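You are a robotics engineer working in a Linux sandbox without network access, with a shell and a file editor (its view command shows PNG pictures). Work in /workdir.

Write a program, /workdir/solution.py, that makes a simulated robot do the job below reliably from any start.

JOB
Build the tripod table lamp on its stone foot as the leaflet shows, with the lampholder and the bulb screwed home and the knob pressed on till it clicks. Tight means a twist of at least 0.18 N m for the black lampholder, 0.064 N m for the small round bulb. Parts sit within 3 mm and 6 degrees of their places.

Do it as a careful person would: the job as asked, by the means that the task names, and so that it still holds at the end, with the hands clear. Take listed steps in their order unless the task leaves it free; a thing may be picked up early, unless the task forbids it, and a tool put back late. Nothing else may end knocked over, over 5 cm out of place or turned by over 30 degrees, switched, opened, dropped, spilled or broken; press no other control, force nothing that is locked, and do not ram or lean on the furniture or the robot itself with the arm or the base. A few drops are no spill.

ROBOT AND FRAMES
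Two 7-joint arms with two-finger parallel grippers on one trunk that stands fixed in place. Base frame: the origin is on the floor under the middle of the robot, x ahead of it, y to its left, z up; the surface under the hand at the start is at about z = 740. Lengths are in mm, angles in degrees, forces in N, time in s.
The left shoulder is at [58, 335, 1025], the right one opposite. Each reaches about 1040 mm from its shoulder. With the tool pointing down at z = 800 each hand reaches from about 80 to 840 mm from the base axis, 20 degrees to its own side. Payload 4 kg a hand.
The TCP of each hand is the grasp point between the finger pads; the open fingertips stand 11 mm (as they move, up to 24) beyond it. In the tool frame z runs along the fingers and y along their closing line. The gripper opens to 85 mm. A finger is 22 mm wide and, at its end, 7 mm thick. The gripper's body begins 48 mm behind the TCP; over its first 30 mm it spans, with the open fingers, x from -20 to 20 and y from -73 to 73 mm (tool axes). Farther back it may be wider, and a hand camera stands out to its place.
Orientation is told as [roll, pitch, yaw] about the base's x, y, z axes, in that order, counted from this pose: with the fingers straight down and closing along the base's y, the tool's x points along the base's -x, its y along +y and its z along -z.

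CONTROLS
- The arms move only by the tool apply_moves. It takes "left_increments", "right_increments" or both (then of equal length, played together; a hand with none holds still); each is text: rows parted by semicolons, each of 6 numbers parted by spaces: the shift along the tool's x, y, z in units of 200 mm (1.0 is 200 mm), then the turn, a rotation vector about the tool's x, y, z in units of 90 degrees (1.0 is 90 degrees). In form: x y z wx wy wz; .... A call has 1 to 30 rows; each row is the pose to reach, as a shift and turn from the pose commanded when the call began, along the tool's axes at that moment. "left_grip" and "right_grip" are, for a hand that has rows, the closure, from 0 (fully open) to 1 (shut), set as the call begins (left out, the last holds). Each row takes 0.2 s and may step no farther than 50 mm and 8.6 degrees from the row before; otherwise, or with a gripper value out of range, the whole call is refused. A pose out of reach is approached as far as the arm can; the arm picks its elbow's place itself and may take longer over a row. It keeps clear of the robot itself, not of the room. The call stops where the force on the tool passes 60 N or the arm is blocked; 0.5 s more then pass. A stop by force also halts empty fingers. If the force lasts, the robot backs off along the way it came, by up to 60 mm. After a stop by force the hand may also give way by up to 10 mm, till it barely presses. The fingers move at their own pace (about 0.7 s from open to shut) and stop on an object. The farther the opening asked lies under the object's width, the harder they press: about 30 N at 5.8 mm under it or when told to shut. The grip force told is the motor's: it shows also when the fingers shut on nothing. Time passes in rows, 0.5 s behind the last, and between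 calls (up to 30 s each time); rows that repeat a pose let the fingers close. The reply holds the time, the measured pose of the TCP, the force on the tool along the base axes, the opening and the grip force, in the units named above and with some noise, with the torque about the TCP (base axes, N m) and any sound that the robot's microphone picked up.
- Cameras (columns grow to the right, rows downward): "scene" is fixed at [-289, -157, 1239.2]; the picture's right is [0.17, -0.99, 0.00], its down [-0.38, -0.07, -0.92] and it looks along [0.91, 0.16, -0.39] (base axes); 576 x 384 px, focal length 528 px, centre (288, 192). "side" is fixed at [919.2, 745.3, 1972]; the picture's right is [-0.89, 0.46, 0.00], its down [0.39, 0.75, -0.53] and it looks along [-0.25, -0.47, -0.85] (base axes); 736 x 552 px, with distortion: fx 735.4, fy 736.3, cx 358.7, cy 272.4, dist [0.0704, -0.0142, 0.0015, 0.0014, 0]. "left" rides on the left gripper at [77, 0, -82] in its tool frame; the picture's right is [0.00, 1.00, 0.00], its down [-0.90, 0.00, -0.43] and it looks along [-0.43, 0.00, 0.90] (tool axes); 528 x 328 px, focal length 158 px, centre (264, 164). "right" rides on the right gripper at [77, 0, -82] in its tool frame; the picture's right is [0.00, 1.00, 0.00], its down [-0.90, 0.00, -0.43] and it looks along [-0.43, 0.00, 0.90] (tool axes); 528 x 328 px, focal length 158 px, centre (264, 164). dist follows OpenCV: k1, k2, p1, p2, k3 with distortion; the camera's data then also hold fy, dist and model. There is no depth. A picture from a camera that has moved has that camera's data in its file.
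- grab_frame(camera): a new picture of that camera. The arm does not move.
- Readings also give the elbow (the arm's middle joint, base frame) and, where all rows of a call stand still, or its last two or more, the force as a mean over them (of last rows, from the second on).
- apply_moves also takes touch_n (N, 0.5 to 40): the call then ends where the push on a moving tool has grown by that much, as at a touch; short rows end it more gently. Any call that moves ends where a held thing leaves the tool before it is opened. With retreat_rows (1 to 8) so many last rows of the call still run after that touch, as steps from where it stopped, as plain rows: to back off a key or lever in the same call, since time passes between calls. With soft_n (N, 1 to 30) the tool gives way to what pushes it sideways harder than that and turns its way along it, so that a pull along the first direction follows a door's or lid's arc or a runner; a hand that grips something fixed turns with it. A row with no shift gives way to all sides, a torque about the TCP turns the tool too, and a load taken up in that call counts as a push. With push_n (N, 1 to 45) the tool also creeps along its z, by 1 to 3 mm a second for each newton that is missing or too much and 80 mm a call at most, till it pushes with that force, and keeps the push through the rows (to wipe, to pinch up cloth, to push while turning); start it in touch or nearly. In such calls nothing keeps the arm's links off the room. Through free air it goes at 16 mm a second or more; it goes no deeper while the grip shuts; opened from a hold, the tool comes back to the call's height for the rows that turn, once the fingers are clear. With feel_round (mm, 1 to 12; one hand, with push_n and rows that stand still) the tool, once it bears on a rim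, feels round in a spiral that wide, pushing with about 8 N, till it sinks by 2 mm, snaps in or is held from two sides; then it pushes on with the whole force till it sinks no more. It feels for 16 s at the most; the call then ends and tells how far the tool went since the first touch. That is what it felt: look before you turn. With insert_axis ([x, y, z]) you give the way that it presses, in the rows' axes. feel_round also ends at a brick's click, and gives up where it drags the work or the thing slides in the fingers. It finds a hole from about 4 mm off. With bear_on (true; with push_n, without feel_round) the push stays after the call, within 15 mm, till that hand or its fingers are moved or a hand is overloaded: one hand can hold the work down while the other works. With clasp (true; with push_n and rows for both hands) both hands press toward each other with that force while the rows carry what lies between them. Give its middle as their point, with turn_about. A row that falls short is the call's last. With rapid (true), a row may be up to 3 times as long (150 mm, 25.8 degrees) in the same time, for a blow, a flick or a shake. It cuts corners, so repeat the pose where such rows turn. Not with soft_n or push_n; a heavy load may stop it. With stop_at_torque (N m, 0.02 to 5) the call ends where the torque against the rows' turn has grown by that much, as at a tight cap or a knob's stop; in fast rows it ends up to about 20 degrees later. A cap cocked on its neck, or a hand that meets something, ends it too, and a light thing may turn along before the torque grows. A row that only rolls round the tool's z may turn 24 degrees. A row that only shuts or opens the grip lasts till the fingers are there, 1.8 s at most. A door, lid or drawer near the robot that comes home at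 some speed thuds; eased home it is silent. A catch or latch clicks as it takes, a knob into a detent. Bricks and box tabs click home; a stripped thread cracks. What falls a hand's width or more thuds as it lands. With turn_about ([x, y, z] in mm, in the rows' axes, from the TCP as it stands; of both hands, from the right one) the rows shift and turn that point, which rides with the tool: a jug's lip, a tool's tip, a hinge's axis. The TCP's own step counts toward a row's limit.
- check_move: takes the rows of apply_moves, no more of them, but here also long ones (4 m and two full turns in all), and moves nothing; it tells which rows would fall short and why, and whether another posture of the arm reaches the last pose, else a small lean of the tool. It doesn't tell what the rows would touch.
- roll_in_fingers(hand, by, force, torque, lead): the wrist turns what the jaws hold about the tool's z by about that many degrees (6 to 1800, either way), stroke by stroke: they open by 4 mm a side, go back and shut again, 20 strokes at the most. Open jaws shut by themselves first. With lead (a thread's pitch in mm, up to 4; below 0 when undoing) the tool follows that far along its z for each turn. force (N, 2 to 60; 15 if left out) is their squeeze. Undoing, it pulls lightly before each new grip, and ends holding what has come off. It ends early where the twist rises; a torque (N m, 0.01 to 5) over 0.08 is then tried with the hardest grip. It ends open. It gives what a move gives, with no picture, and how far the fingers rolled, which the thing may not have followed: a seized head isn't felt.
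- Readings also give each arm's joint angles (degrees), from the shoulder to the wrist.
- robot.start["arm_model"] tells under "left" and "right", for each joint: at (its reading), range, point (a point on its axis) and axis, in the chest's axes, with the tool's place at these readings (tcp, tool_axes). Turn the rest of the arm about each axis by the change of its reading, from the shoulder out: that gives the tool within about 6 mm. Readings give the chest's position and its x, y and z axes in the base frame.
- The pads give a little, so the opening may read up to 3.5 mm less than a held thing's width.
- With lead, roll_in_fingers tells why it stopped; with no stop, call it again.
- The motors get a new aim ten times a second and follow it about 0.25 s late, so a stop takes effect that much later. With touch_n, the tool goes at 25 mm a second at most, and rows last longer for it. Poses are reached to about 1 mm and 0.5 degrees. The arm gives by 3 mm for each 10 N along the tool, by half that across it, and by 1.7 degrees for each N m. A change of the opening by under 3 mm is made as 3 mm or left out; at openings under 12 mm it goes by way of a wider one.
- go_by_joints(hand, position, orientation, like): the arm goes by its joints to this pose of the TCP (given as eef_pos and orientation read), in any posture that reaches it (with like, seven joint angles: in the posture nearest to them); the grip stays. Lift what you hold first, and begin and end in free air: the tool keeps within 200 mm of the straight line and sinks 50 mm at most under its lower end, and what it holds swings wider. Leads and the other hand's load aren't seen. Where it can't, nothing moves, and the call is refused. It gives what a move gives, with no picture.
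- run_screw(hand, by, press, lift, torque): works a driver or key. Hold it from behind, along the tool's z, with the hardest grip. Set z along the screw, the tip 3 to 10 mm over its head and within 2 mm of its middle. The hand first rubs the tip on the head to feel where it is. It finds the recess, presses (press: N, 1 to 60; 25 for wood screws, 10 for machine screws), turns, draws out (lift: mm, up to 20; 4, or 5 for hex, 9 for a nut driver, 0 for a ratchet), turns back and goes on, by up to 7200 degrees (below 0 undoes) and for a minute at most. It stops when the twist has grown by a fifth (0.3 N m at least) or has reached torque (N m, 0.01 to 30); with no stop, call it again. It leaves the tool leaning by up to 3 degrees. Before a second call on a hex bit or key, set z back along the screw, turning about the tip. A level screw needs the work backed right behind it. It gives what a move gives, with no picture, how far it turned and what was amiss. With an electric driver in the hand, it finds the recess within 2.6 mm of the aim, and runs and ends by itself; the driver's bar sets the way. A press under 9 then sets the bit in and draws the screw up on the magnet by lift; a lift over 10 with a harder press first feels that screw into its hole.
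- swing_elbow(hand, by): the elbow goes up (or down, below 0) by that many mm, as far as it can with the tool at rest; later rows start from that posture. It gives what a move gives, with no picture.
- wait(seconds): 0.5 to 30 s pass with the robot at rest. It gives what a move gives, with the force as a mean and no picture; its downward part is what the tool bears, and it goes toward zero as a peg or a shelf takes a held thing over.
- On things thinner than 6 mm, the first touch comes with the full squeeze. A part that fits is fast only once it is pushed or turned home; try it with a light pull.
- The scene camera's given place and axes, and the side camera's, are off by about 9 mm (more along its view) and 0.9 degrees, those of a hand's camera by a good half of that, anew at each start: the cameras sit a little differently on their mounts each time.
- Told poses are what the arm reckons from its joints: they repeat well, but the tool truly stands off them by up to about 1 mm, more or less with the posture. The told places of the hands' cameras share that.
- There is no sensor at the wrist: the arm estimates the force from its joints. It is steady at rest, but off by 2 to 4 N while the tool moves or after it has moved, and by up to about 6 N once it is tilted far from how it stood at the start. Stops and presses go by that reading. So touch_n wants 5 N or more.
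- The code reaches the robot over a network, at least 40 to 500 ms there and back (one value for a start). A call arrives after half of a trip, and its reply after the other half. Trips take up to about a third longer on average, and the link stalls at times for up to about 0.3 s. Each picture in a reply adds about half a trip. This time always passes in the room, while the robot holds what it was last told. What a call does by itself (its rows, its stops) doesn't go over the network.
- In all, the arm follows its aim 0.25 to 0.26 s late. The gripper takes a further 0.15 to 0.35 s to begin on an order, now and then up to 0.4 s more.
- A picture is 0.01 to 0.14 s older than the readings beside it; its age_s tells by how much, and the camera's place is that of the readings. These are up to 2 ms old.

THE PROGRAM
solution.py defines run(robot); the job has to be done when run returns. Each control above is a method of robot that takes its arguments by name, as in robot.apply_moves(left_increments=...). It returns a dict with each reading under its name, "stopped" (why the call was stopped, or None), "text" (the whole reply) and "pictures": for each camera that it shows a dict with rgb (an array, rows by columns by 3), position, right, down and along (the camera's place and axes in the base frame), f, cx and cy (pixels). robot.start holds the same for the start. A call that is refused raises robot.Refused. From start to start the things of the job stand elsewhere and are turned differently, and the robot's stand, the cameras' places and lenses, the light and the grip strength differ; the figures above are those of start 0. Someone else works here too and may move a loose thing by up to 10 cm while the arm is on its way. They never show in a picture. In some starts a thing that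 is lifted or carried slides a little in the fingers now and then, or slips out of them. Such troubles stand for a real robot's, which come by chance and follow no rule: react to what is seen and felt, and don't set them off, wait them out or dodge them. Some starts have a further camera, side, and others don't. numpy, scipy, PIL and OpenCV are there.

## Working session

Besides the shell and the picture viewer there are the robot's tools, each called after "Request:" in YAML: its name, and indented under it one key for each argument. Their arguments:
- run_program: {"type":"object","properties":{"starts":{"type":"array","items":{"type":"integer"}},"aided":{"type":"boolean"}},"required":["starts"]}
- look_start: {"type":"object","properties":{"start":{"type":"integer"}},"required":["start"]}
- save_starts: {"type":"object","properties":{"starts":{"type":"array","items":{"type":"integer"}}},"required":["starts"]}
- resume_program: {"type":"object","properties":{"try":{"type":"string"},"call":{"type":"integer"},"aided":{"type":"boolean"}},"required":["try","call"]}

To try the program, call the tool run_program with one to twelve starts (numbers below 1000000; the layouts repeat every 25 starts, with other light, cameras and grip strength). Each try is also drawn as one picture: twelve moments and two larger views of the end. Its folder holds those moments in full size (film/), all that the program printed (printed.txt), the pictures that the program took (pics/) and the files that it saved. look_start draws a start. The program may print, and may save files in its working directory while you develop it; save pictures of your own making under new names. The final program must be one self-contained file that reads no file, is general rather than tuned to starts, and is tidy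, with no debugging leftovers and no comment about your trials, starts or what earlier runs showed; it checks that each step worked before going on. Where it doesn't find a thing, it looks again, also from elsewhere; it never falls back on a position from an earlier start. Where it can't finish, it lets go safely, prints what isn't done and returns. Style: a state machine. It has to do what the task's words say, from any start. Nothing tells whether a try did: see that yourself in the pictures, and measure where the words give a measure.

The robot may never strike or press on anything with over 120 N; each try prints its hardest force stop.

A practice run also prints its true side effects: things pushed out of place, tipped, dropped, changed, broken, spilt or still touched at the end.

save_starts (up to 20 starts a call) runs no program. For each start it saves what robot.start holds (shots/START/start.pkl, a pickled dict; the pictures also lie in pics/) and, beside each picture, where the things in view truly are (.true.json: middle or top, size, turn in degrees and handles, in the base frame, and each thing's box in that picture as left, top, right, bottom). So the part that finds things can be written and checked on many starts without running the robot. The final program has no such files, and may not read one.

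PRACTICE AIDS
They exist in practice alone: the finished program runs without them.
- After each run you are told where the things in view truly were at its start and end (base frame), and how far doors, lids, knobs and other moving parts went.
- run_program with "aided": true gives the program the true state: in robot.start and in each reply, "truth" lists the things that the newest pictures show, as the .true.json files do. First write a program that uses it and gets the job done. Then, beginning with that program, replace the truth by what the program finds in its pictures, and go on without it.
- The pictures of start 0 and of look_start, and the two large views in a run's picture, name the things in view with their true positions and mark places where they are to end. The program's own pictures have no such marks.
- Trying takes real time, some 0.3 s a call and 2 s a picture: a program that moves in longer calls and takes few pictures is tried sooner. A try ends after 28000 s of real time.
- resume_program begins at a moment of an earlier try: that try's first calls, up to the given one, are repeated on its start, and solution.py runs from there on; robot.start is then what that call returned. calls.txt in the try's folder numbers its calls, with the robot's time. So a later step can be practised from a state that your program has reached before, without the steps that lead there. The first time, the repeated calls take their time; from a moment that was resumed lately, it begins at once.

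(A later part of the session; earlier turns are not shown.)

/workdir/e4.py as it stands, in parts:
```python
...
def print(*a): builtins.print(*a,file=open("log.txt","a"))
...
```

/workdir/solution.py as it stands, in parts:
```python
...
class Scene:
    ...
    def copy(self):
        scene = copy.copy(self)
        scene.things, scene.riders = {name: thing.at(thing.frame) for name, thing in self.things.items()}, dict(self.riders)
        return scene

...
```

Request:
run_program:
  starts: [318,319,320,321,322,323,324,325,326,327,328,329]
  aided: false

```text
start 318: the program ran to its end; ended at 1810 s after 728 calls; force stops 0; side effects: none; picture: runs/051_start318/film.png
truly, at the start (base frame, mm): stone lamp foot middle [662.0, 31.0, 825.0], turned 124.0 degrees; oak lamp leg middle [681.0, 261.0, 804.0], turned -135.0 degrees; oak lamp leg middle [711.0, 231.0, 804.0], turned -135.0 degrees; oak lamp leg middle [740.0, 201.0, 804.0], turned -135.0 degrees; brass leg collar middle [522.0, 171.0, 748.0], turned -174.0 degrees; walnut bead middle [419.0, 60.0, 766.0], turned -139.0 degrees; brass neck sleeve middle [374.0, 21.0, 766.0], turned -139.0 degrees; brass lamp cup middle [854.0, 278.0, 746.0], turned 67.0 degrees; cream cover sleeve middle [461.0, 12.0, 774.0], turned -139.0 degrees; opal diffuser tube middle [815.0, 137.0, 786.0], turned -31.0 degrees; navy lampshade middle [522.0, -175.0, 787.0], turned -31.0 degrees; black lampholder middle [416.0, -28.0, 775.0], turned -139.0 degrees; small round bulb middle [370.0, -67.0, 779.0], turned -139.0 degrees; black dimmer knob middle [328.0, -19.0, 766.0], turned -139.0 degrees; lamp fittings board middle [395.0, -4.0, 753.0], turned -139.0 degrees; leg rack middle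 [709.0, 229.0, 751.0], turned -135.0 degrees
truly, at the end (base frame, mm): stone lamp foot middle [606.0, 54.0, 825.0], turned 114.0 degrees; oak lamp leg middle [578.0, 42.0, 805.0], turned -156.0 degrees; oak lamp leg middle [609.0, 84.0, 805.0], turned 84.0 degrees; oak lamp leg middle [630.0, 36.0, 805.0], turned -36.0 degrees; brass leg collar middle [606.0, 54.0, 857.0], turned 155.0 degrees; walnut bead middle [606.0, 54.0, 873.0], turned 110.0 degrees; brass neck sleeve middle [605.0, 54.0, 889.0], turned 107.0 degrees; brass lamp cup middle [606.0, 54.0, 904.0], turned 24.0 degrees; cream cover sleeve middle [606.0, 54.0, 916.0], turned 155.0 degrees; opal diffuser tube middle [605.0, 53.0, 946.0], turned -52.0 degrees; navy lampshade middle [606.0, 53.0, 949.0], turned -6.0 degrees; black lampholder middle [606.0, 54.0, 917.0], turned 29.0 degrees; small round bulb middle [606.0, 54.0, 950.0], turned -115.0 degrees; black dimmer knob middle [649.0, 73.0, 771.0], turned -111.0 degrees
The lamp is built.

start 319: the program ran to its end; ended at 1534 s after 640 calls; force stops 0; side effects: none; picture: runs/051_start319/film.png
truly, at the start (base frame, mm): stone lamp foot middle [465.0, 352.0, 825.0], turned -89.0 degrees; oak lamp leg middle [247.0, 430.0, 804.0], turned -88.0 degrees; oak lamp leg middle [289.0, 431.0, 804.0], turned -88.0 degrees; oak lamp leg middle [331.0, 433.0, 804.0], turned -88.0 degrees; brass leg collar middle [505.0, 470.0, 748.0], turned 91.0 degrees; walnut bead middle [238.0, 208.0, 766.0], turned -92.0 degrees; brass neck sleeve middle [236.0, 148.0, 766.0], turned -92.0 degrees; brass lamp cup middle [277.0, 601.0, 746.0], turned 105.0 degrees; cream cover sleeve middle [302.0, 205.0, 774.0], turned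 -92.0 degrees; opal diffuser tube middle [445.0, 683.0, 786.0], turned -154.0 degrees; navy lampshade middle [491.0, 155.0, 787.0], turned 93.0 degrees; black lampholder middle [299.0, 145.0, 775.0], turned -92.0 degrees; small round bulb middle [297.0, 85.0, 779.0], turned -92.0 degrees; black dimmer knob middle [233.0, 88.0, 766.0], turned -92.0 degrees; lamp fittings board middle [267.0, 146.0, 753.0], turned -92.0 degrees; leg rack middle [289.0, 429.0, 751.0], turned -88.0 degrees
truly, at the end (base frame, mm): stone lamp foot middle [464.0, 352.0, 825.0], turned -89.0 degrees; oak lamp leg middle [495.0, 352.0, 805.0], turned 1.0 degrees; oak lamp leg middle [449.0, 378.0, 805.0], turned 121.0 degrees; oak lamp leg middle [450.0, 325.0, 805.0], turned -119.0 degrees; brass leg collar middle [465.0, 352.0, 857.0], turned 91.0 degrees; walnut bead middle [465.0, 352.0, 873.0], turned -173.0 degrees; brass neck sleeve middle [465.0, 351.0, 889.0], turned -176.0 degrees; brass lamp cup middle [465.0, 352.0, 904.0], turned -46.0 degrees; cream cover sleeve middle [465.0, 352.0, 916.0], turned -148.0 degrees; opal diffuser tube middle [465.0, 352.0, 946.0], turned -138.0 degrees; navy lampshade middle [465.0, 352.0, 949.0], turned 31.0 degrees; black lampholder middle [464.0, 352.0, 917.0], turned -152.0 degrees; small round bulb middle [464.0, 352.0, 950.0], turned -50.0 degrees; black dimmer knob middle [417.0, 351.0, 771.0], turned -14.0 degrees
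The lamp is built.

start 320: the program ran to its end; ended at 1475 s after 587 calls; force stops 0; side effects: none; picture: runs/051_start320/film.png
truly, at the start (base frame, mm): stone lamp foot middle [609.0, 13.0, 825.0], turned -127.0 degrees; oak lamp leg middle [629.0, 192.0, 804.0], turned -132.0 degrees; oak lamp leg middle [660.0, 164.0, 804.0], turned -132.0 degrees; oak lamp leg middle [692.0, 136.0, 804.0], turned -132.0 degrees; brass leg collar middle [524.0, -114.0, 748.0], turned -90.0 degrees; walnut bead middle [396.0, -10.0, 766.0], turned -127.0 degrees; brass neck sleeve middle [360.0, -58.0, 766.0], turned -127.0 degrees; brass lamp cup middle [781.0, 32.0, 746.0], turned -151.0 degrees; cream cover sleeve middle [447.0, -48.0, 774.0], turned -127.0 degrees; opal diffuser tube middle [535.0, 209.0, 786.0], turned -60.0 degrees; navy lampshade middle [626.0, -264.0, 787.0], turned -130.0 degrees; black lampholder middle [412.0, -96.0, 775.0], turned -127.0 degrees; small round bulb middle [376.0, -144.0, 779.0], turned -127.0 degrees; black dimmer knob middle [325.0, -106.0, 766.0], turned -127.0 degrees; lamp fittings board middle [386.0, -77.0, 753.0], turned -127.0 degrees; leg rack middle [658.0, 162.0, 751.0], turned -132.0 degrees
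truly, at the end (base frame, mm): stone lamp foot middle [610.0, 14.0, 825.0], turned -132.0 degrees; oak lamp leg middle [617.0, 43.0, 805.0], turned 78.0 degrees; oak lamp leg middle [581.0, 4.0, 805.0], turned -162.0 degrees; oak lamp leg middle [632.0, -7.0, 805.0], turned -42.0 degrees; brass leg collar middle [610.0, 14.0, 857.0], turned -28.0 degrees; walnut bead middle [609.0, 14.0, 873.0], turned -29.0 degrees; brass neck sleeve middle [610.0, 14.0, 889.0], turned -32.0 degrees; brass lamp cup middle [609.0, 14.0, 904.0], turned -176.0 degrees; cream cover sleeve middle [610.0, 14.0, 916.0], turned -43.0 degrees; opal diffuser tube middle [610.0, 14.0, 946.0], turned -13.0 degrees; navy lampshade middle [610.0, 14.0, 949.0], turned -138.0 degrees; black lampholder middle [610.0, 14.0, 917.0], turned 152.0 degrees; small round bulb middle [610.0, 14.0, 950.0], turned -113.0 degrees; black dimmer knob middle [575.0, 45.0, 771.0], turned -118.0 degrees
The lamp is built.

start 321: the program ran to its end; ended at 1465 s after 623 calls; force stops 0; side effects: none; picture: runs/051_start321/film.png
truly, at the start (base frame, mm): stone lamp foot middle [424.0, 340.0, 825.0], turned -9.0 degrees; oak lamp leg middle [303.0, 489.0, 804.0], turned -92.0 degrees; oak lamp leg middle [345.0, 488.0, 804.0], turned -92.0 degrees; oak lamp leg middle [387.0, 487.0, 804.0], turned -92.0 degrees; brass leg collar middle [278.0, 355.0, 748.0], turned -176.0 degrees; walnut bead middle [280.0, 162.0, 766.0], turned -92.0 degrees; brass neck sleeve middle [278.0, 102.0, 766.0], turned -92.0 degrees; brass lamp cup middle [331.0, 634.0, 746.0], turned -12.0 degrees; cream cover sleeve middle [344.0, 160.0, 774.0], turned -92.0 degrees; opal diffuser tube middle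 [472.0, 575.0, 786.0], turned -44.0 degrees; navy lampshade middle [638.0, 108.0, 787.0], turned -101.0 degrees; black lampholder middle [342.0, 100.0, 775.0], turned -92.0 degrees; small round bulb middle [341.0, 40.0, 779.0], turned -92.0 degrees; black dimmer knob middle [277.0, 42.0, 766.0], turned -92.0 degrees; lamp fittings board middle [310.0, 101.0, 753.0], turned -92.0 degrees; lamp leaflet middle [670.0, 498.0, 873.0], turned -87.0 degrees
truly, at the end (base frame, mm): stone lamp foot middle [423.0, 342.0, 825.0], turned -13.0 degrees; oak lamp leg middle [445.0, 321.0, 805.0], turned -43.0 degrees; oak lamp leg middle [430.0, 372.0, 805.0], turned 77.0 degrees; oak lamp leg middle [394.0, 333.0, 805.0], turned -163.0 degrees; brass leg collar middle [423.0, 342.0, 857.0], turned 138.0 degrees; walnut bead middle [424.0, 343.0, 873.0], turned -160.0 degrees; brass neck sleeve middle [423.0, 342.0, 889.0], turned 39.0 degrees; brass lamp cup middle [423.0, 343.0, 904.0], turned -152.0 degrees; cream cover sleeve middle [423.0, 342.0, 916.0], turned -148.0 degrees; opal diffuser tube middle [423.0, 342.0, 946.0], turned -11.0 degrees; navy lampshade middle [423.0, 342.0, 949.0], turned -13.0 degrees; black lampholder middle [423.0, 342.0, 917.0], turned 177.0 degrees; small round bulb middle [423.0, 342.0, 950.0], turned -45.0 degrees; black dimmer knob middle [413.0, 296.0, 771.0], turned -118.0 degrees; leg rack middle [344.0, 484.0, 751.0], turned -92.0 degrees
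The lamp is built.

start 322: the program ran to its end; ended at 1470 s after 662 calls; force stops 0; side effects: none; picture: runs/051_start322/film.png
truly, at the start (base frame, mm): stone lamp foot middle [666.0, -49.0, 825.0], turned -21.0 degrees; oak lamp leg middle [594.0, 223.0, 804.0], turned -114.0 degrees; oak lamp leg middle [632.0, 206.0, 804.0], turned -114.0 degrees; oak lamp leg middle [671.0, 189.0, 804.0], turned -114.0 degrees; brass leg collar middle [757.0, 121.0, 748.0], turned 47.0 degrees; walnut bead middle [408.0, 45.0, 766.0], turned -122.0 degrees; brass neck sleeve middle [377.0, -6.0, 766.0], turned -122.0 degrees; brass lamp cup middle [787.0, 273.0, 746.0], turned -90.0 degrees; cream cover sleeve middle [463.0, 12.0, 774.0], turned -122.0 degrees; opal diffuser tube middle [556.0, 103.0, 786.0], turned 75.0 degrees; navy lampshade middle [499.0, -187.0, 787.0], turned -143.0 degrees; black lampholder middle [431.0, -39.0, 775.0], turned -122.0 degrees; small round bulb middle [400.0, -90.0, 779.0], turned -122.0 degrees; black dimmer knob middle [345.0, -57.0, 766.0], turned -122.0 degrees; lamp fittings board middle [404.0, -22.0, 753.0], turned -122.0 degrees; leg rack middle [631.0, 203.0, 751.0], turned -114.0 degrees
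truly, at the end (base frame, mm): stone lamp foot middle [621.0, -45.0, 825.0], turned -28.0 degrees; oak lamp leg middle [635.0, -18.0, 805.0], turned 62.0 degrees; oak lamp leg middle [590.0, -46.0, 805.0], turned -178.0 degrees; oak lamp leg middle [637.0, -71.0, 805.0], turned -58.0 degrees; brass leg collar middle [620.0, -46.0, 857.0], turned 18.0 degrees; walnut bead middle [621.0, -46.0, 873.0], turned -45.0 degrees; brass neck sleeve middle [620.0, -46.0, 889.0], turned -45.0 degrees; brass lamp cup middle [621.0, -46.0, 904.0], turned -141.0 degrees; cream cover sleeve middle [621.0, -45.0, 916.0], turned -179.0 degrees; opal diffuser tube middle [621.0, -45.0, 946.0], turned 63.0 degrees; navy lampshade middle [621.0, -46.0, 949.0], turned -146.0 degrees; black lampholder middle [621.0, -45.0, 917.0], turned 83.0 degrees; small round bulb middle [621.0, -45.0, 950.0], turned -96.0 degrees; black dimmer knob middle [599.0, -87.0, 771.0], turned 121.0 degrees
The lamp is built.

start 323: the program ran to its end; ended at 1427 s after 629 calls; force stops 0; side effects: none; picture: runs/051_start323/film.png
truly, at the start (base frame, mm): stone lamp foot middle [563.0, -126.0, 825.0], turned 140.0 degrees; oak lamp leg middle [588.0, 104.0, 804.0], turned -121.0 degrees; oak lamp leg middle [623.0, 82.0, 804.0], turned -121.0 degrees; oak lamp leg middle [659.0, 60.0, 804.0], turned -121.0 degrees; brass leg collar middle [459.0, -47.0, 748.0], turned -156.0 degrees; walnut bead middle [355.0, -131.0, 766.0], turned -136.0 degrees; brass neck sleeve middle [312.0, -172.0, 766.0], turned -136.0 degrees; brass lamp cup middle [794.0, 165.0, 746.0], turned 166.0 degrees; cream cover sleeve middle [399.0, -177.0, 774.0], turned -136.0 degrees; opal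 diffuser tube middle [783.0, -63.0, 786.0], turned 0.0 degrees; navy lampshade middle [474.0, -318.0, 787.0], turned 33.0 degrees; black lampholder middle [356.0, -218.0, 775.0], turned -136.0 degrees; small round bulb middle [313.0, -260.0, 779.0], turned -136.0 degrees; black dimmer knob middle [269.0, -214.0, 766.0], turned -136.0 degrees; leg rack middle [622.0, 80.0, 751.0], turned -121.0 degrees; lamp fittings board middle [334.0, -195.0, 753.0], turned -136.0 degrees
truly, at the end (base frame, mm): stone lamp foot middle [562.0, -125.0, 825.0], turned 140.0 degrees; oak lamp leg middle [552.0, -97.0, 805.0], turned 110.0 degrees; oak lamp leg middle [543.0, -149.0, 805.0], turned -130.0 degrees; oak lamp leg middle [592.0, -130.0, 805.0], turned -9.0 degrees; brass leg collar middle [563.0, -125.0, 857.0], turned -107.0 degrees; walnut bead middle [563.0, -125.0, 873.0], turned -59.0 degrees; brass neck sleeve middle [563.0, -125.0, 889.0], turned -87.0 degrees; brass lamp cup middle [562.0, -125.0, 904.0], turned 132.0 degrees; cream cover sleeve middle [562.0, -125.0, 916.0], turned -70.0 degrees; opal diffuser tube middle [561.0, -125.0, 946.0], turned 6.0 degrees; navy lampshade middle [561.0, -125.0, 949.0], turned 21.0 degrees; black lampholder middle [562.0, -125.0, 917.0], turned 80.0 degrees; small round bulb middle [562.0, -125.0, 950.0], turned -131.0 degrees; black dimmer knob middle [592.0, -89.0, 771.0], turned -70.0 degrees
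The lamp is built.

start 324: the program ran to its end; ended at 1839 s after 789 calls; force stops 0; side effects: none; picture: runs/051_start324/film.png
truly, at the start (base frame, mm): stone lamp foot middle [632.0, -235.0, 825.0], turned 48.0 degrees; oak lamp leg middle [606.0, 68.0, 804.0], turned -137.0 degrees; oak lamp leg middle [635.0, 37.0, 804.0], turned -137.0 degrees; oak lamp leg middle [664.0, 6.0, 804.0], turned -137.0 degrees; brass leg collar middle [560.0, -89.0, 748.0], turned -9.0 degrees; walnut bead middle [468.0, -133.0, 766.0], turned -137.0 degrees; brass neck sleeve middle [424.0, -174.0, 766.0], turned -137.0 degrees; brass lamp cup middle [751.0, -29.0, 746.0], turned 4.0 degrees; cream cover sleeve middle [512.0, -180.0, 774.0], turned -137.0 degrees; opal diffuser tube middle [835.0, 120.0, 786.0], turned -88.0 degrees; navy lampshade middle [647.0, -498.0, 787.0], turned 17.0 degrees; black lampholder middle [468.0, -221.0, 775.0], turned -137.0 degrees; small round bulb middle [424.0, -262.0, 779.0], turned -137.0 degrees; black dimmer knob middle [381.0, -215.0, 766.0], turned -137.0 degrees; leg rack middle [633.0, 35.0, 751.0], turned -137.0 degrees; lamp fittings board middle [446.0, -197.0, 753.0], turned -137.0 degrees
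truly, at the end (base frame, mm): stone lamp foot middle [632.0, -235.0, 825.0], turned 99.0 degrees; oak lamp leg middle [601.0, -239.0, 805.0], turned -171.0 degrees; oak lamp leg middle [643.0, -206.0, 805.0], turned 69.0 degrees; oak lamp leg middle [651.0, -259.0, 805.0], turned -51.0 degrees; brass leg collar middle [632.0, -234.0, 857.0], turned -34.0 degrees; walnut bead middle [632.0, -235.0, 873.0], turned -69.0 degrees; brass neck sleeve middle [631.0, -234.0, 889.0], turned -55.0 degrees; brass lamp cup middle [631.0, -234.0, 904.0], turned 10.0 degrees; cream cover sleeve middle [631.0, -235.0, 916.0], turned -81.0 degrees; opal diffuser tube middle [631.0, -235.0, 946.0], turned -124.0 degrees; navy lampshade middle [631.0, -234.0, 949.0], turned 99.0 degrees; black lampholder middle [632.0, -235.0, 917.0], turned 67.0 degrees; small round bulb middle [632.0, -235.0, 950.0], turned -152.0 degrees; black dimmer knob middle [678.0, -227.0, 771.0], turned 9.0 degrees
The lamp is built.

start 325: the program ran to its end; ended at 1532 s after 660 calls; force stops 0; side effects: none; picture: runs/051_start325/film.png
truly, at the start (base frame, mm): stone lamp foot middle [647.0, -27.0, 825.0], turned 134.0 degrees; oak lamp leg middle [672.0, 154.0, 804.0], turned -130.0 degrees; oak lamp leg middle [704.0, 127.0, 804.0], turned -130.0 degrees; oak lamp leg middle [736.0, 100.0, 804.0], turned -130.0 degrees; brass leg collar middle [569.0, 122.0, 748.0], turned -51.0 degrees; walnut bead middle [405.0, -7.0, 766.0], turned -134.0 degrees; brass neck sleeve middle [364.0, -50.0, 766.0], turned -134.0 degrees; brass lamp cup middle [772.0, 346.0, 746.0], turned -39.0 degrees; cream cover sleeve middle [451.0, -51.0, 774.0], turned -134.0 degrees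; opal diffuser tube middle [671.0, 270.0, 786.0], turned -114.0 degrees; navy lampshade middle [548.0, -312.0, 787.0], turned 121.0 degrees; black lampholder middle [410.0, -94.0, 775.0], turned -134.0 degrees; small round bulb middle [368.0, -138.0, 779.0], turned -134.0 degrees; black dimmer knob middle [322.0, -93.0, 766.0], turned -134.0 degrees; lamp fittings board middle [387.0, -72.0, 753.0], turned -134.0 degrees; leg rack middle [702.0, 125.0, 751.0], turned -130.0 degrees
truly, at the end (base frame, mm): stone lamp foot middle [617.0, -26.0, 825.0], turned 67.0 degrees; oak lamp leg middle [589.0, -14.0, 805.0], turned 157.0 degrees; oak lamp leg middle [620.0, -56.0, 805.0], turned -83.0 degrees; oak lamp leg middle [641.0, -7.0, 805.0], turned 37.0 degrees; brass leg collar middle [617.0, -25.0, 857.0], turned -105.0 degrees; walnut bead middle [616.0, -26.0, 873.0], turned -67.0 degrees; brass neck sleeve middle [616.0, -26.0, 889.0], turned -69.0 degrees; brass lamp cup middle [616.0, -25.0, 904.0], turned -46.0 degrees; cream cover sleeve middle [616.0, -27.0, 916.0], turned -68.0 degrees; opal diffuser tube middle [617.0, -26.0, 946.0], turned -111.0 degrees; navy lampshade middle [617.0, -26.0, 949.0], turned 67.0 degrees; black lampholder middle [617.0, -26.0, 917.0], turned 75.0 degrees; small round bulb middle [617.0, -26.0, 950.0], turned -149.0 degrees; black dimmer knob middle [660.0, -44.0, 771.0], turned -173.0 degrees
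The lamp is built.

start 326: the program ran to its end; ended at 1577 s after 672 calls; force stops 0; side effects: none; picture: runs/051_start326/film.png
truly, at the start (base frame, mm): stone lamp foot middle [727.0, -220.0, 825.0], turned -123.0 degrees; oak lamp leg middle [649.0, 18.0, 804.0], turned -142.0 degrees; oak lamp leg middle [675.0, -15.0, 804.0], turned -142.0 degrees; oak lamp leg middle [701.0, -48.0, 804.0], turned -142.0 degrees; brass leg collar middle [800.0, 80.0, 748.0], turned -91.0 degrees; walnut bead middle [407.0, -138.0, 766.0], turned -129.0 degrees; brass neck sleeve middle [369.0, -184.0, 766.0], turned -129.0 degrees; brass lamp cup middle [598.0, -82.0, 746.0], turned 47.0 degrees; cream cover sleeve middle [457.0, -178.0, 774.0], turned -129.0 degrees; opal diffuser tube middle [703.0, 136.0, 786.0], turned -127.0 degrees; navy lampshade middle [546.0, -372.0, 787.0], turned -120.0 degrees; black lampholder middle [419.0, -225.0, 775.0], turned -129.0 degrees; small round bulb middle [381.0, -271.0, 779.0], turned -129.0 degrees; black dimmer knob middle [331.0, -231.0, 766.0], turned -129.0 degrees; leg rack middle [673.0, -17.0, 751.0], turned -142.0 degrees; lamp fittings board middle [394.0, -204.0, 753.0], turned -129.0 degrees
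truly, at the end (base frame, mm): stone lamp foot middle [624.0, -230.0, 825.0], turned -153.0 degrees; oak lamp leg middle [638.0, -258.0, 805.0], turned -63.0 degrees; oak lamp leg middle [594.0, -229.0, 805.0], turned 177.0 degrees; oak lamp leg middle [641.0, -205.0, 805.0], turned 57.0 degrees; brass leg collar middle [624.0, -230.0, 857.0], turned 175.0 degrees; walnut bead middle [624.0, -230.0, 873.0], turned -81.0 degrees; brass neck sleeve middle [625.0, -230.0, 889.0], turned -59.0 degrees; brass lamp cup middle [625.0, -230.0, 904.0], turned 20.0 degrees; cream cover sleeve middle [625.0, -230.0, 916.0], turned 146.0 degrees; opal diffuser tube middle [625.0, -230.0, 946.0], turned -144.0 degrees; navy lampshade middle [625.0, -230.0, 949.0], turned -153.0 degrees; black lampholder middle [624.0, -230.0, 917.0], turned 73.0 degrees; small round bulb middle [624.0, -230.0, 950.0], turned -125.0 degrees; black dimmer knob middle [603.0, -188.0, 771.0], turned 117.0 degrees
The lamp is built.

start 327: the program ran to its end; ended at 1504 s after 617 calls; force stops 0; side effects: none; picture: runs/051_start327/film.png
truly, at the start (base frame, mm): stone lamp foot middle [638.0, -82.0, 825.0], turned -140.0 degrees; oak lamp leg middle [672.0, 134.0, 804.0], turned -129.0 degrees; oak lamp leg middle [705.0, 108.0, 804.0], turned -129.0 degrees; oak lamp leg middle [738.0, 82.0, 804.0], turned -129.0 degrees; brass leg collar middle [521.0, -6.0, 748.0], turned 13.0 degrees; walnut bead middle [403.0, -97.0, 766.0], turned -131.0 degrees; brass neck sleeve middle [364.0, -142.0, 766.0], turned -131.0 degrees; brass lamp cup middle [784.0, 214.0, 746.0], turned 168.0 degrees; cream cover sleeve middle [452.0, -138.0, 774.0], turned -131.0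 degrees; opal diffuser tube middle [778.0, -26.0, 786.0], turned -1.0 degrees; navy lampshade middle [538.0, -280.0, 787.0], turned 52.0 degrees; black lampholder middle [412.0, -184.0, 775.0], turned -131.0 degrees; small round bulb middle [373.0, -229.0, 779.0], turned -131.0 degrees; black dimmer knob middle [325.0, -187.0, 766.0], turned -131.0 degrees; lamp fittings board middle [388.0, -163.0, 753.0], turned -131.0 degrees; leg rack middle [703.0, 106.0, 751.0], turned -129.0 degrees
truly, at the end (base frame, mm): stone lamp foot middle [638.0, -85.0, 825.0], turned -140.0 degrees; oak lamp leg middle [608.0, -90.0, 805.0], turned -170.0 degrees; oak lamp leg middle [648.0, -56.0, 805.0], turned 70.0 degrees; oak lamp leg middle [658.0, -108.0, 805.0], turned -50.0 degrees; brass leg collar middle [638.0, -85.0, 857.0], turned 81.0 degrees; walnut bead middle [638.0, -85.0, 873.0], turned -38.0 degrees; brass neck sleeve middle [638.0, -86.0, 889.0], turned -64.0 degrees; brass lamp cup middle [638.0, -86.0, 904.0], turned 141.0 degrees; cream cover sleeve middle [638.0, -85.0, 916.0], turned -66.0 degrees; opal diffuser tube middle [639.0, -85.0, 946.0], turned -5.0 degrees; navy lampshade middle [639.0, -86.0, 949.0], turned -20.0 degrees; black lampholder middle [638.0, -85.0, 917.0], turned 70.0 degrees; small round bulb middle [638.0, -85.0, 950.0], turned -136.0 degrees; black dimmer knob middle [608.0, -49.0, 771.0], turned 130.0 degrees
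The lamp is built.

start 328: the program ran to its end; ended at 1313 s after 613 calls; force stops 0; side effects: none; picture: runs/051_start328/film.png
truly, at the start (base frame, mm): stone lamp foot middle [451.0, 387.0, 825.0], turned -169.0 degrees; oak lamp leg middle [388.0, 536.0, 804.0], turned -72.0 degrees; oak lamp leg middle [428.0, 549.0, 804.0], turned -72.0 degrees; oak lamp leg middle [468.0, 562.0, 804.0], turned -72.0 degrees; brass leg collar middle [287.0, 366.0, 748.0], turned 141.0 degrees; walnut bead middle [255.0, 262.0, 766.0], turned -98.0 degrees; brass neck sleeve middle [246.0, 203.0, 766.0], turned -98.0 degrees; brass lamp cup middle [251.0, 568.0, 746.0], turned -142.0 degrees; cream cover sleeve middle [319.0, 253.0, 774.0], turned -98.0 degrees; opal diffuser tube middle [492.0, 667.0, 786.0], turned -20.0 degrees; navy lampshade middle [481.0, 200.0, 787.0], turned -102.0 degrees; black lampholder middle [310.0, 193.0, 775.0], turned -98.0 degrees; small round bulb middle [301.0, 134.0, 779.0], turned -98.0 degrees; black dimmer knob middle [238.0, 144.0, 766.0], turned -98.0 degrees; leg rack middle [429.0, 546.0, 751.0], turned -72.0 degrees; lamp fittings board middle [278.0, 198.0, 753.0], turned -98.0 degrees
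truly, at the end (base frame, mm): stone lamp foot middle [449.0, 388.0, 825.0], turned -171.0 degrees; oak lamp leg middle [473.0, 407.0, 805.0], turned 39.0 degrees; oak lamp leg middle [454.0, 358.0, 805.0], turned -81.0 degrees; oak lamp leg middle [421.0, 399.0, 805.0], turned 158.0 degrees; brass leg collar middle [449.0, 388.0, 857.0], turned 87.0 degrees; walnut bead middle [450.0, 387.0, 873.0], turned 171.0 degrees; brass neck sleeve middle [449.0, 387.0, 889.0], turned -165.0 degrees; brass lamp cup middle [449.0, 387.0, 904.0], turned 85.0 degrees; cream cover sleeve middle [450.0, 387.0, 916.0], turned 23.0 degrees; opal diffuser tube middle [450.0, 388.0, 946.0], turned -102.0 degrees; navy lampshade middle [450.0, 388.0, 949.0], turned -172.0 degrees; black lampholder middle [449.0, 388.0, 917.0], turned -155.0 degrees; small round bulb middle [449.0, 388.0, 950.0], turned -60.0 degrees; black dimmer knob middle [442.0, 434.0, 771.0], turned 8.0 degrees; leg rack middle [429.0, 546.0, 751.0], turned -73.0 degrees
The lamp is built.

start 329: the program ran to its end; ended at 1608 s after 712 calls; force stops 0; side effects: none; picture: runs/051_start329/film.png
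truly, at the start (base frame, mm): stone lamp foot middle [658.0, -109.0, 825.0], turned -137.0 degrees; oak lamp leg middle [780.0, 76.0, 804.0], turned -159.0 degrees; oak lamp leg middle [795.0, 36.0, 804.0], turned -159.0 degrees; oak lamp leg middle [810.0, -3.0, 804.0], turned -159.0 degrees; brass leg collar middle [578.0, -31.0, 748.0], turned -43.0 degrees; walnut bead middle [474.0, -159.0, 766.0], turned -155.0 degrees; brass neck sleeve middle [419.0, -184.0, 766.0], turned -155.0 degrees; brass lamp cup middle [615.0, 66.0, 746.0], turned -16.0 degrees; cream cover sleeve middle [501.0, -217.0, 774.0], turned -155.0 degrees; opal diffuser tube middle [742.0, -222.0, 786.0], turned -172.0 degrees; navy lampshade middle [659.0, -388.0, 787.0], turned -49.0 degrees; black lampholder middle [447.0, -242.0, 775.0], turned -155.0 degrees; small round bulb middle [392.0, -268.0, 779.0], turned -155.0 degrees; black dimmer knob middle [365.0, -210.0, 766.0], turned -155.0 degrees; lamp fittings board middle [433.0, -213.0, 753.0], turned -155.0 degrees
truly, at the end (base frame, mm): stone lamp foot middle [623.0, -138.0, 825.0], turned -140.0 degrees; oak lamp leg middle [593.0, -143.0, 805.0], turned -170.0 degrees; oak lamp leg middle [633.0, -110.0, 805.0], turned 70.0 degrees; oak lamp leg middle [642.0, -162.0, 805.0], turned -50.0 degrees; brass leg collar middle [623.0, -138.0, 857.0], turned 26.0 degrees; walnut bead middle [623.0, -139.0, 873.0], turned -82.0 degrees; brass neck sleeve middle [622.0, -139.0, 889.0], turned -102.0 degrees; brass lamp cup middle [623.0, -139.0, 904.0], turned -80.0 degrees; cream cover sleeve middle [622.0, -138.0, 916.0], turned -126.0 degrees; opal diffuser tube middle [622.0, -139.0, 946.0], turned -163.0 degrees;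 navy lampshade middle [621.0, -139.0, 949.0], turned -21.0 degrees; black lampholder middle [623.0, -138.0, 917.0], turned 69.0 degrees; small round bulb middle [623.0, -138.0, 950.0], turned -149.0 degrees; black dimmer knob middle [592.0, -102.0, 771.0], turned -80.0 degrees
The lamp is built.
```

```bash
cd /workdir; cmp solution.py runs/051_start329/solution.py && echo same; cat > tmp/rec2.py <<'E'
import glob,cv2,numpy as np,os
rows=[]
for d in sorted(glob.glob('runs/051_start*')):
    C=[l.split() for l in open(d+'/calls.txt') if l[0].isdigit()]
    t=np.array([float(c[1]) for c in C]); n=[c[3] for c in C]
    w=[(i+1,t[i]-t[i-1],n[i+1]) for i in range(1,len(C)-1) if n[i]=='wait']
    base=np.median([x[1] for x in w])
    ev=[i for i,dt,nx in w if nx!='grab_frame' and (dt>base+0.35 or n[i-2] in('grab_frame','wait'))]
    print(d[-3:],ev,'waits w/o picture',sum(nx!='grab_frame' for _,_,nx in w),'rolls',n.count('roll_in_fingers'))
    grabs=[int(c[0]) for c in C if c[3]=='grab_frame']
    pics=[p for p in sorted(glob.glob(d+'/pics/*.png')) if not os.path.basename(p).startswith('000')]
    for e in ev:
        k=sum(g<e for g in grabs); ims=[]
        for j in (k-2,k-1,k,k+3):
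            im=cv2.resize(cv2.imread(pics[j])[20:328,60:468],None,fx=0.85,fy=0.85)
            cv2.putText(im,'%s ev%d call %d'%(d[-3:],e,grabs[j]),(4,16),0,0.55,(0,255,255),2); ims.append(im)
        rows.append(np.hstack(ims))
for i in range(0,len(rows),5): cv2.imwrite('tmp/recb%d.png'%(i//5),np.vstack(rows[i:i+5]))
print(len(rows))
ends=[]
for d in sorted(glob.glob('runs/05[01]_start*')):
    f=sorted(glob.glob(d+'/film/*.png')+glob.glob(d+'/film/*.jpg'))
    im=cv2.imread(d+'/film.png')[400:600,960:1280].copy(); cv2.putText(im,d[-3:],(270,18),0,0.6,(0,255,255),2); ends.append(im)
cv2.imwrite('tmp/ends.png',np.vstack([np.hstack(ends[i:i+4]) for i in range(0,24,4)]))
E
python3 tmp/rec2.py; ls tmp/recb*
```

```text
same
318 [326] waits w/o picture 15 rolls 5
319 [381] waits w/o picture 14 rolls 5
320 [] waits w/o picture 13 rolls 5
321 [] waits w/o picture 13 rolls 6
322 [] waits w/o picture 14 rolls 5
323 [] waits w/o picture 13 rolls 5
324 [239, 352] waits w/o picture 17 rolls 5
325 [174] waits w/o picture 16 rolls 5
326 [] waits w/o picture 14 rolls 5
327 [] waits w/o picture 13 rolls 6
328 [] waits w/o picture 13 rolls 5
329 [304] waits w/o picture 15 rolls 5
6
tmp/recb0.png
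tmp/recb1.png
```

View /workdir/tmp/ends.png

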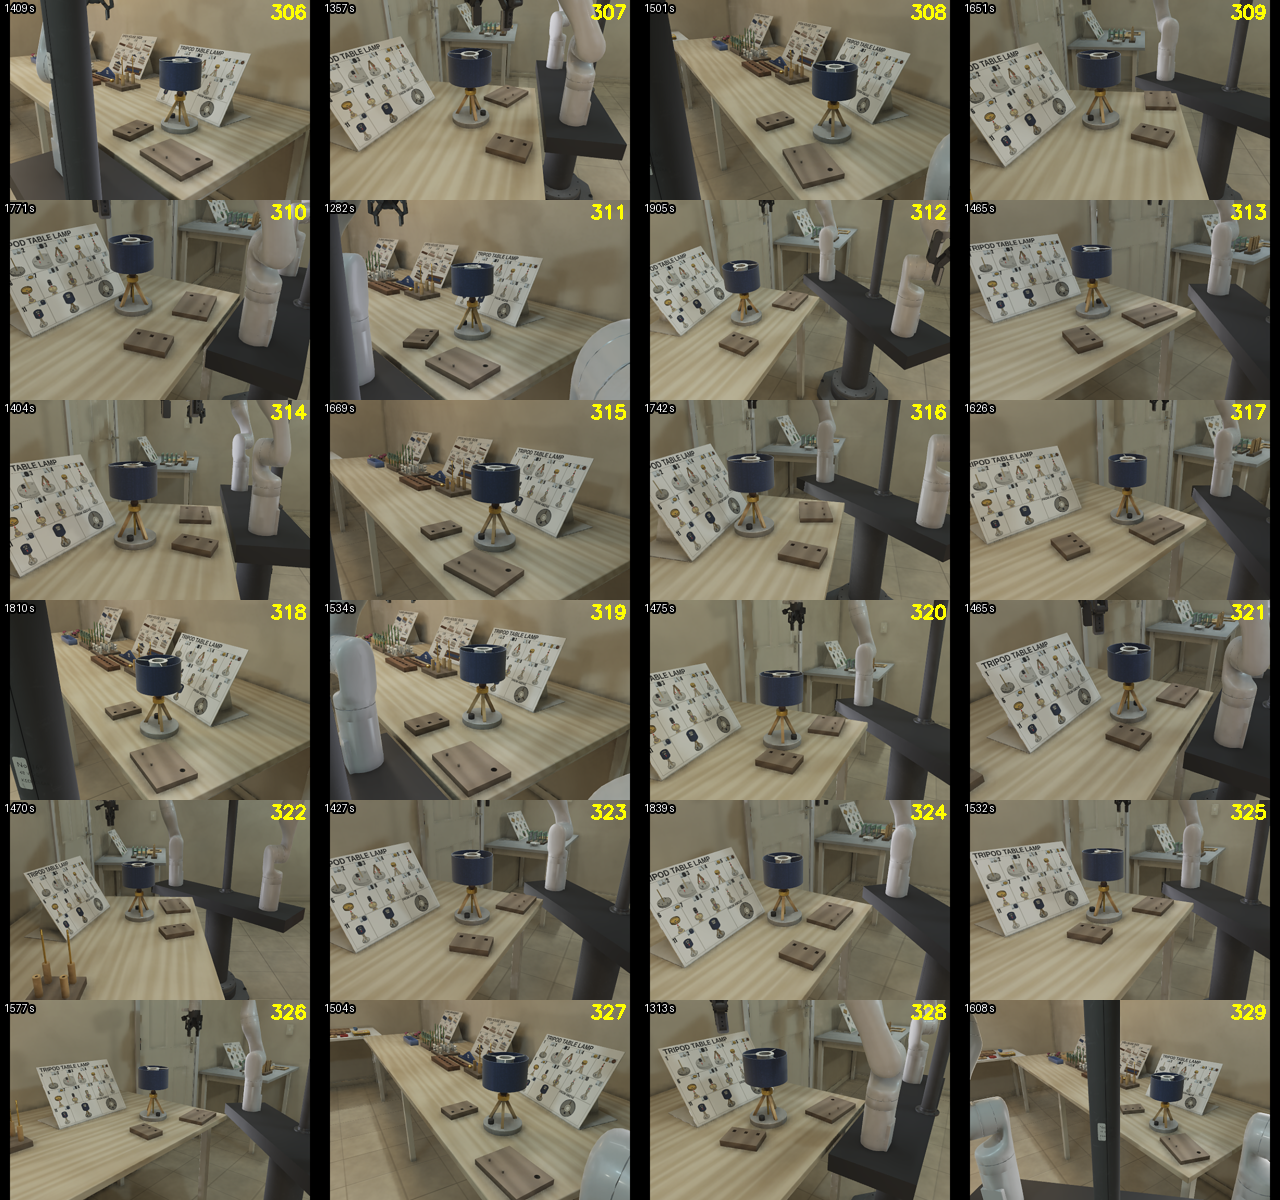

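View /workdir/tmp/recb0.png

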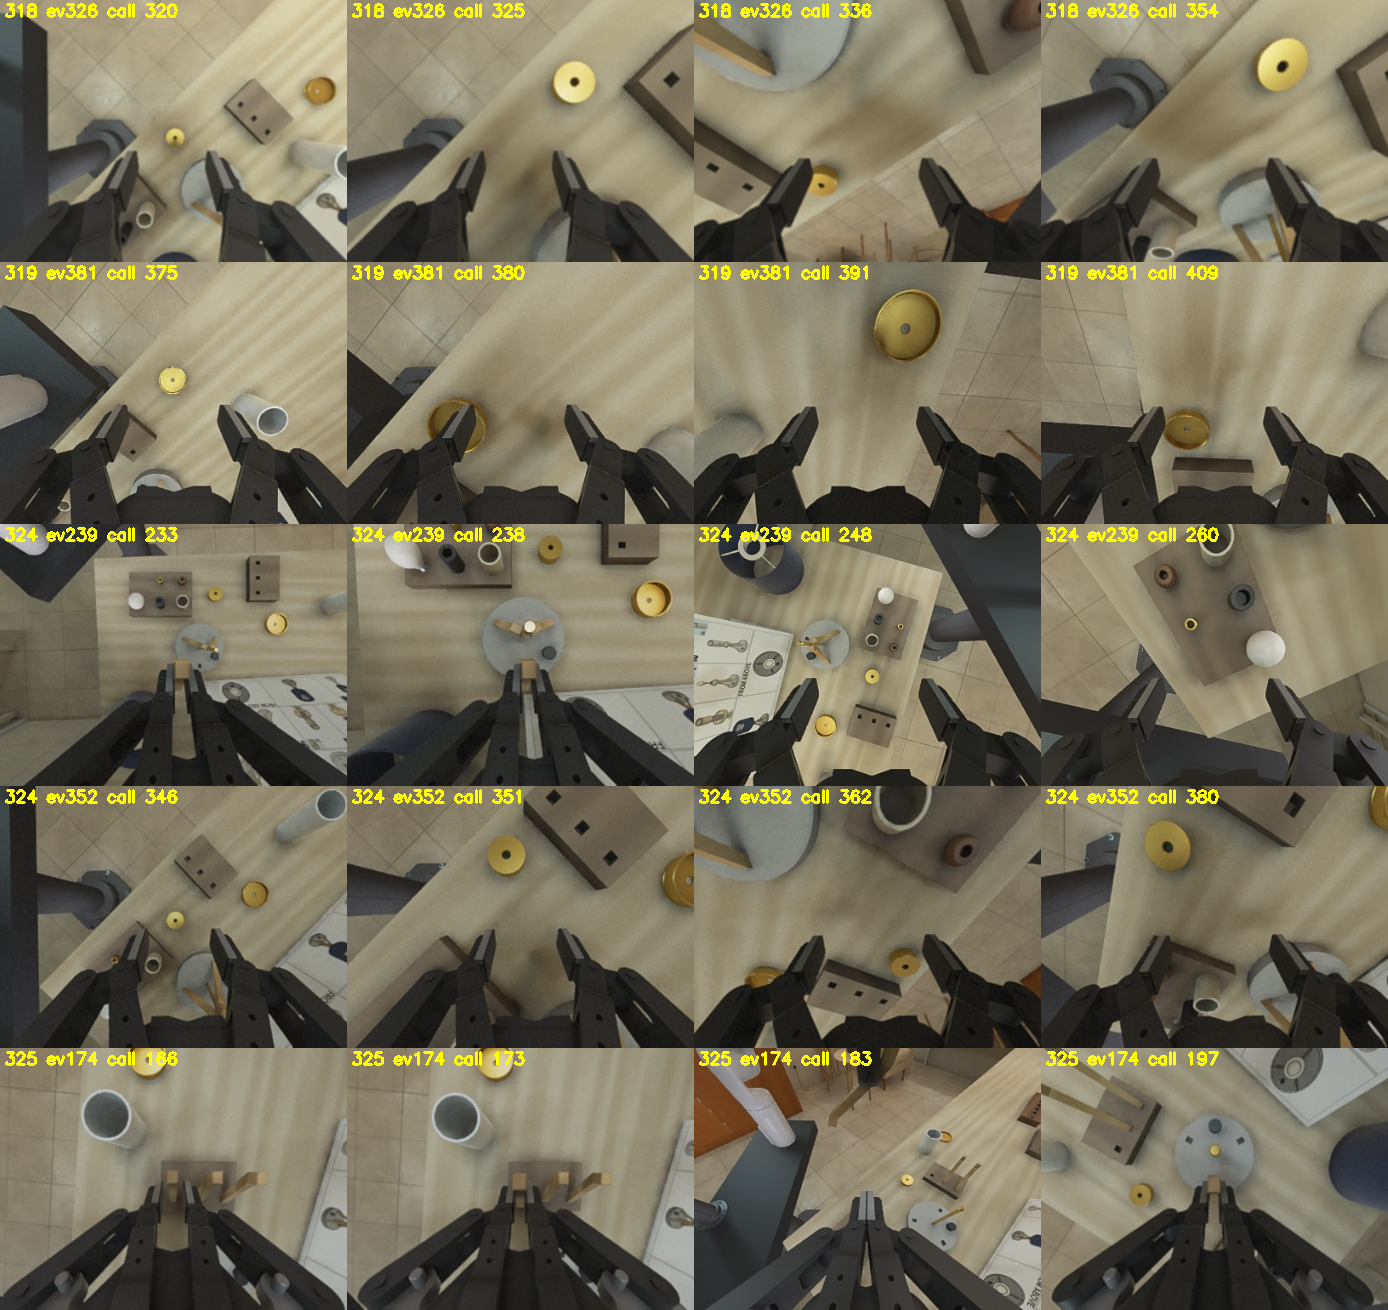

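View /workdir/tmp/recb1.png

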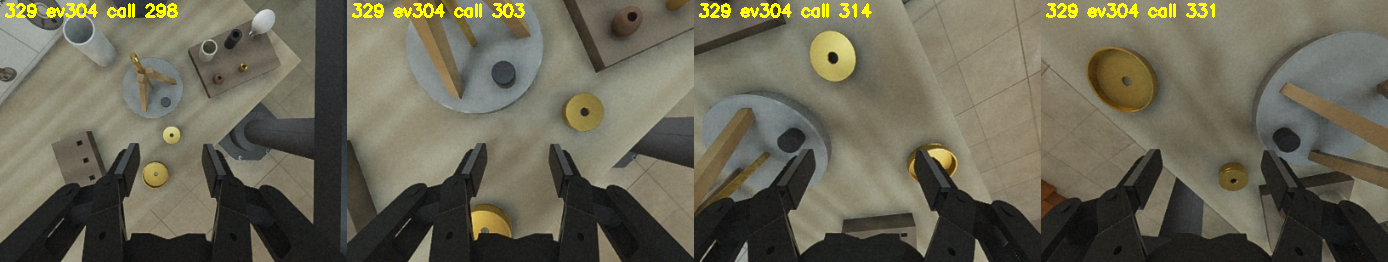

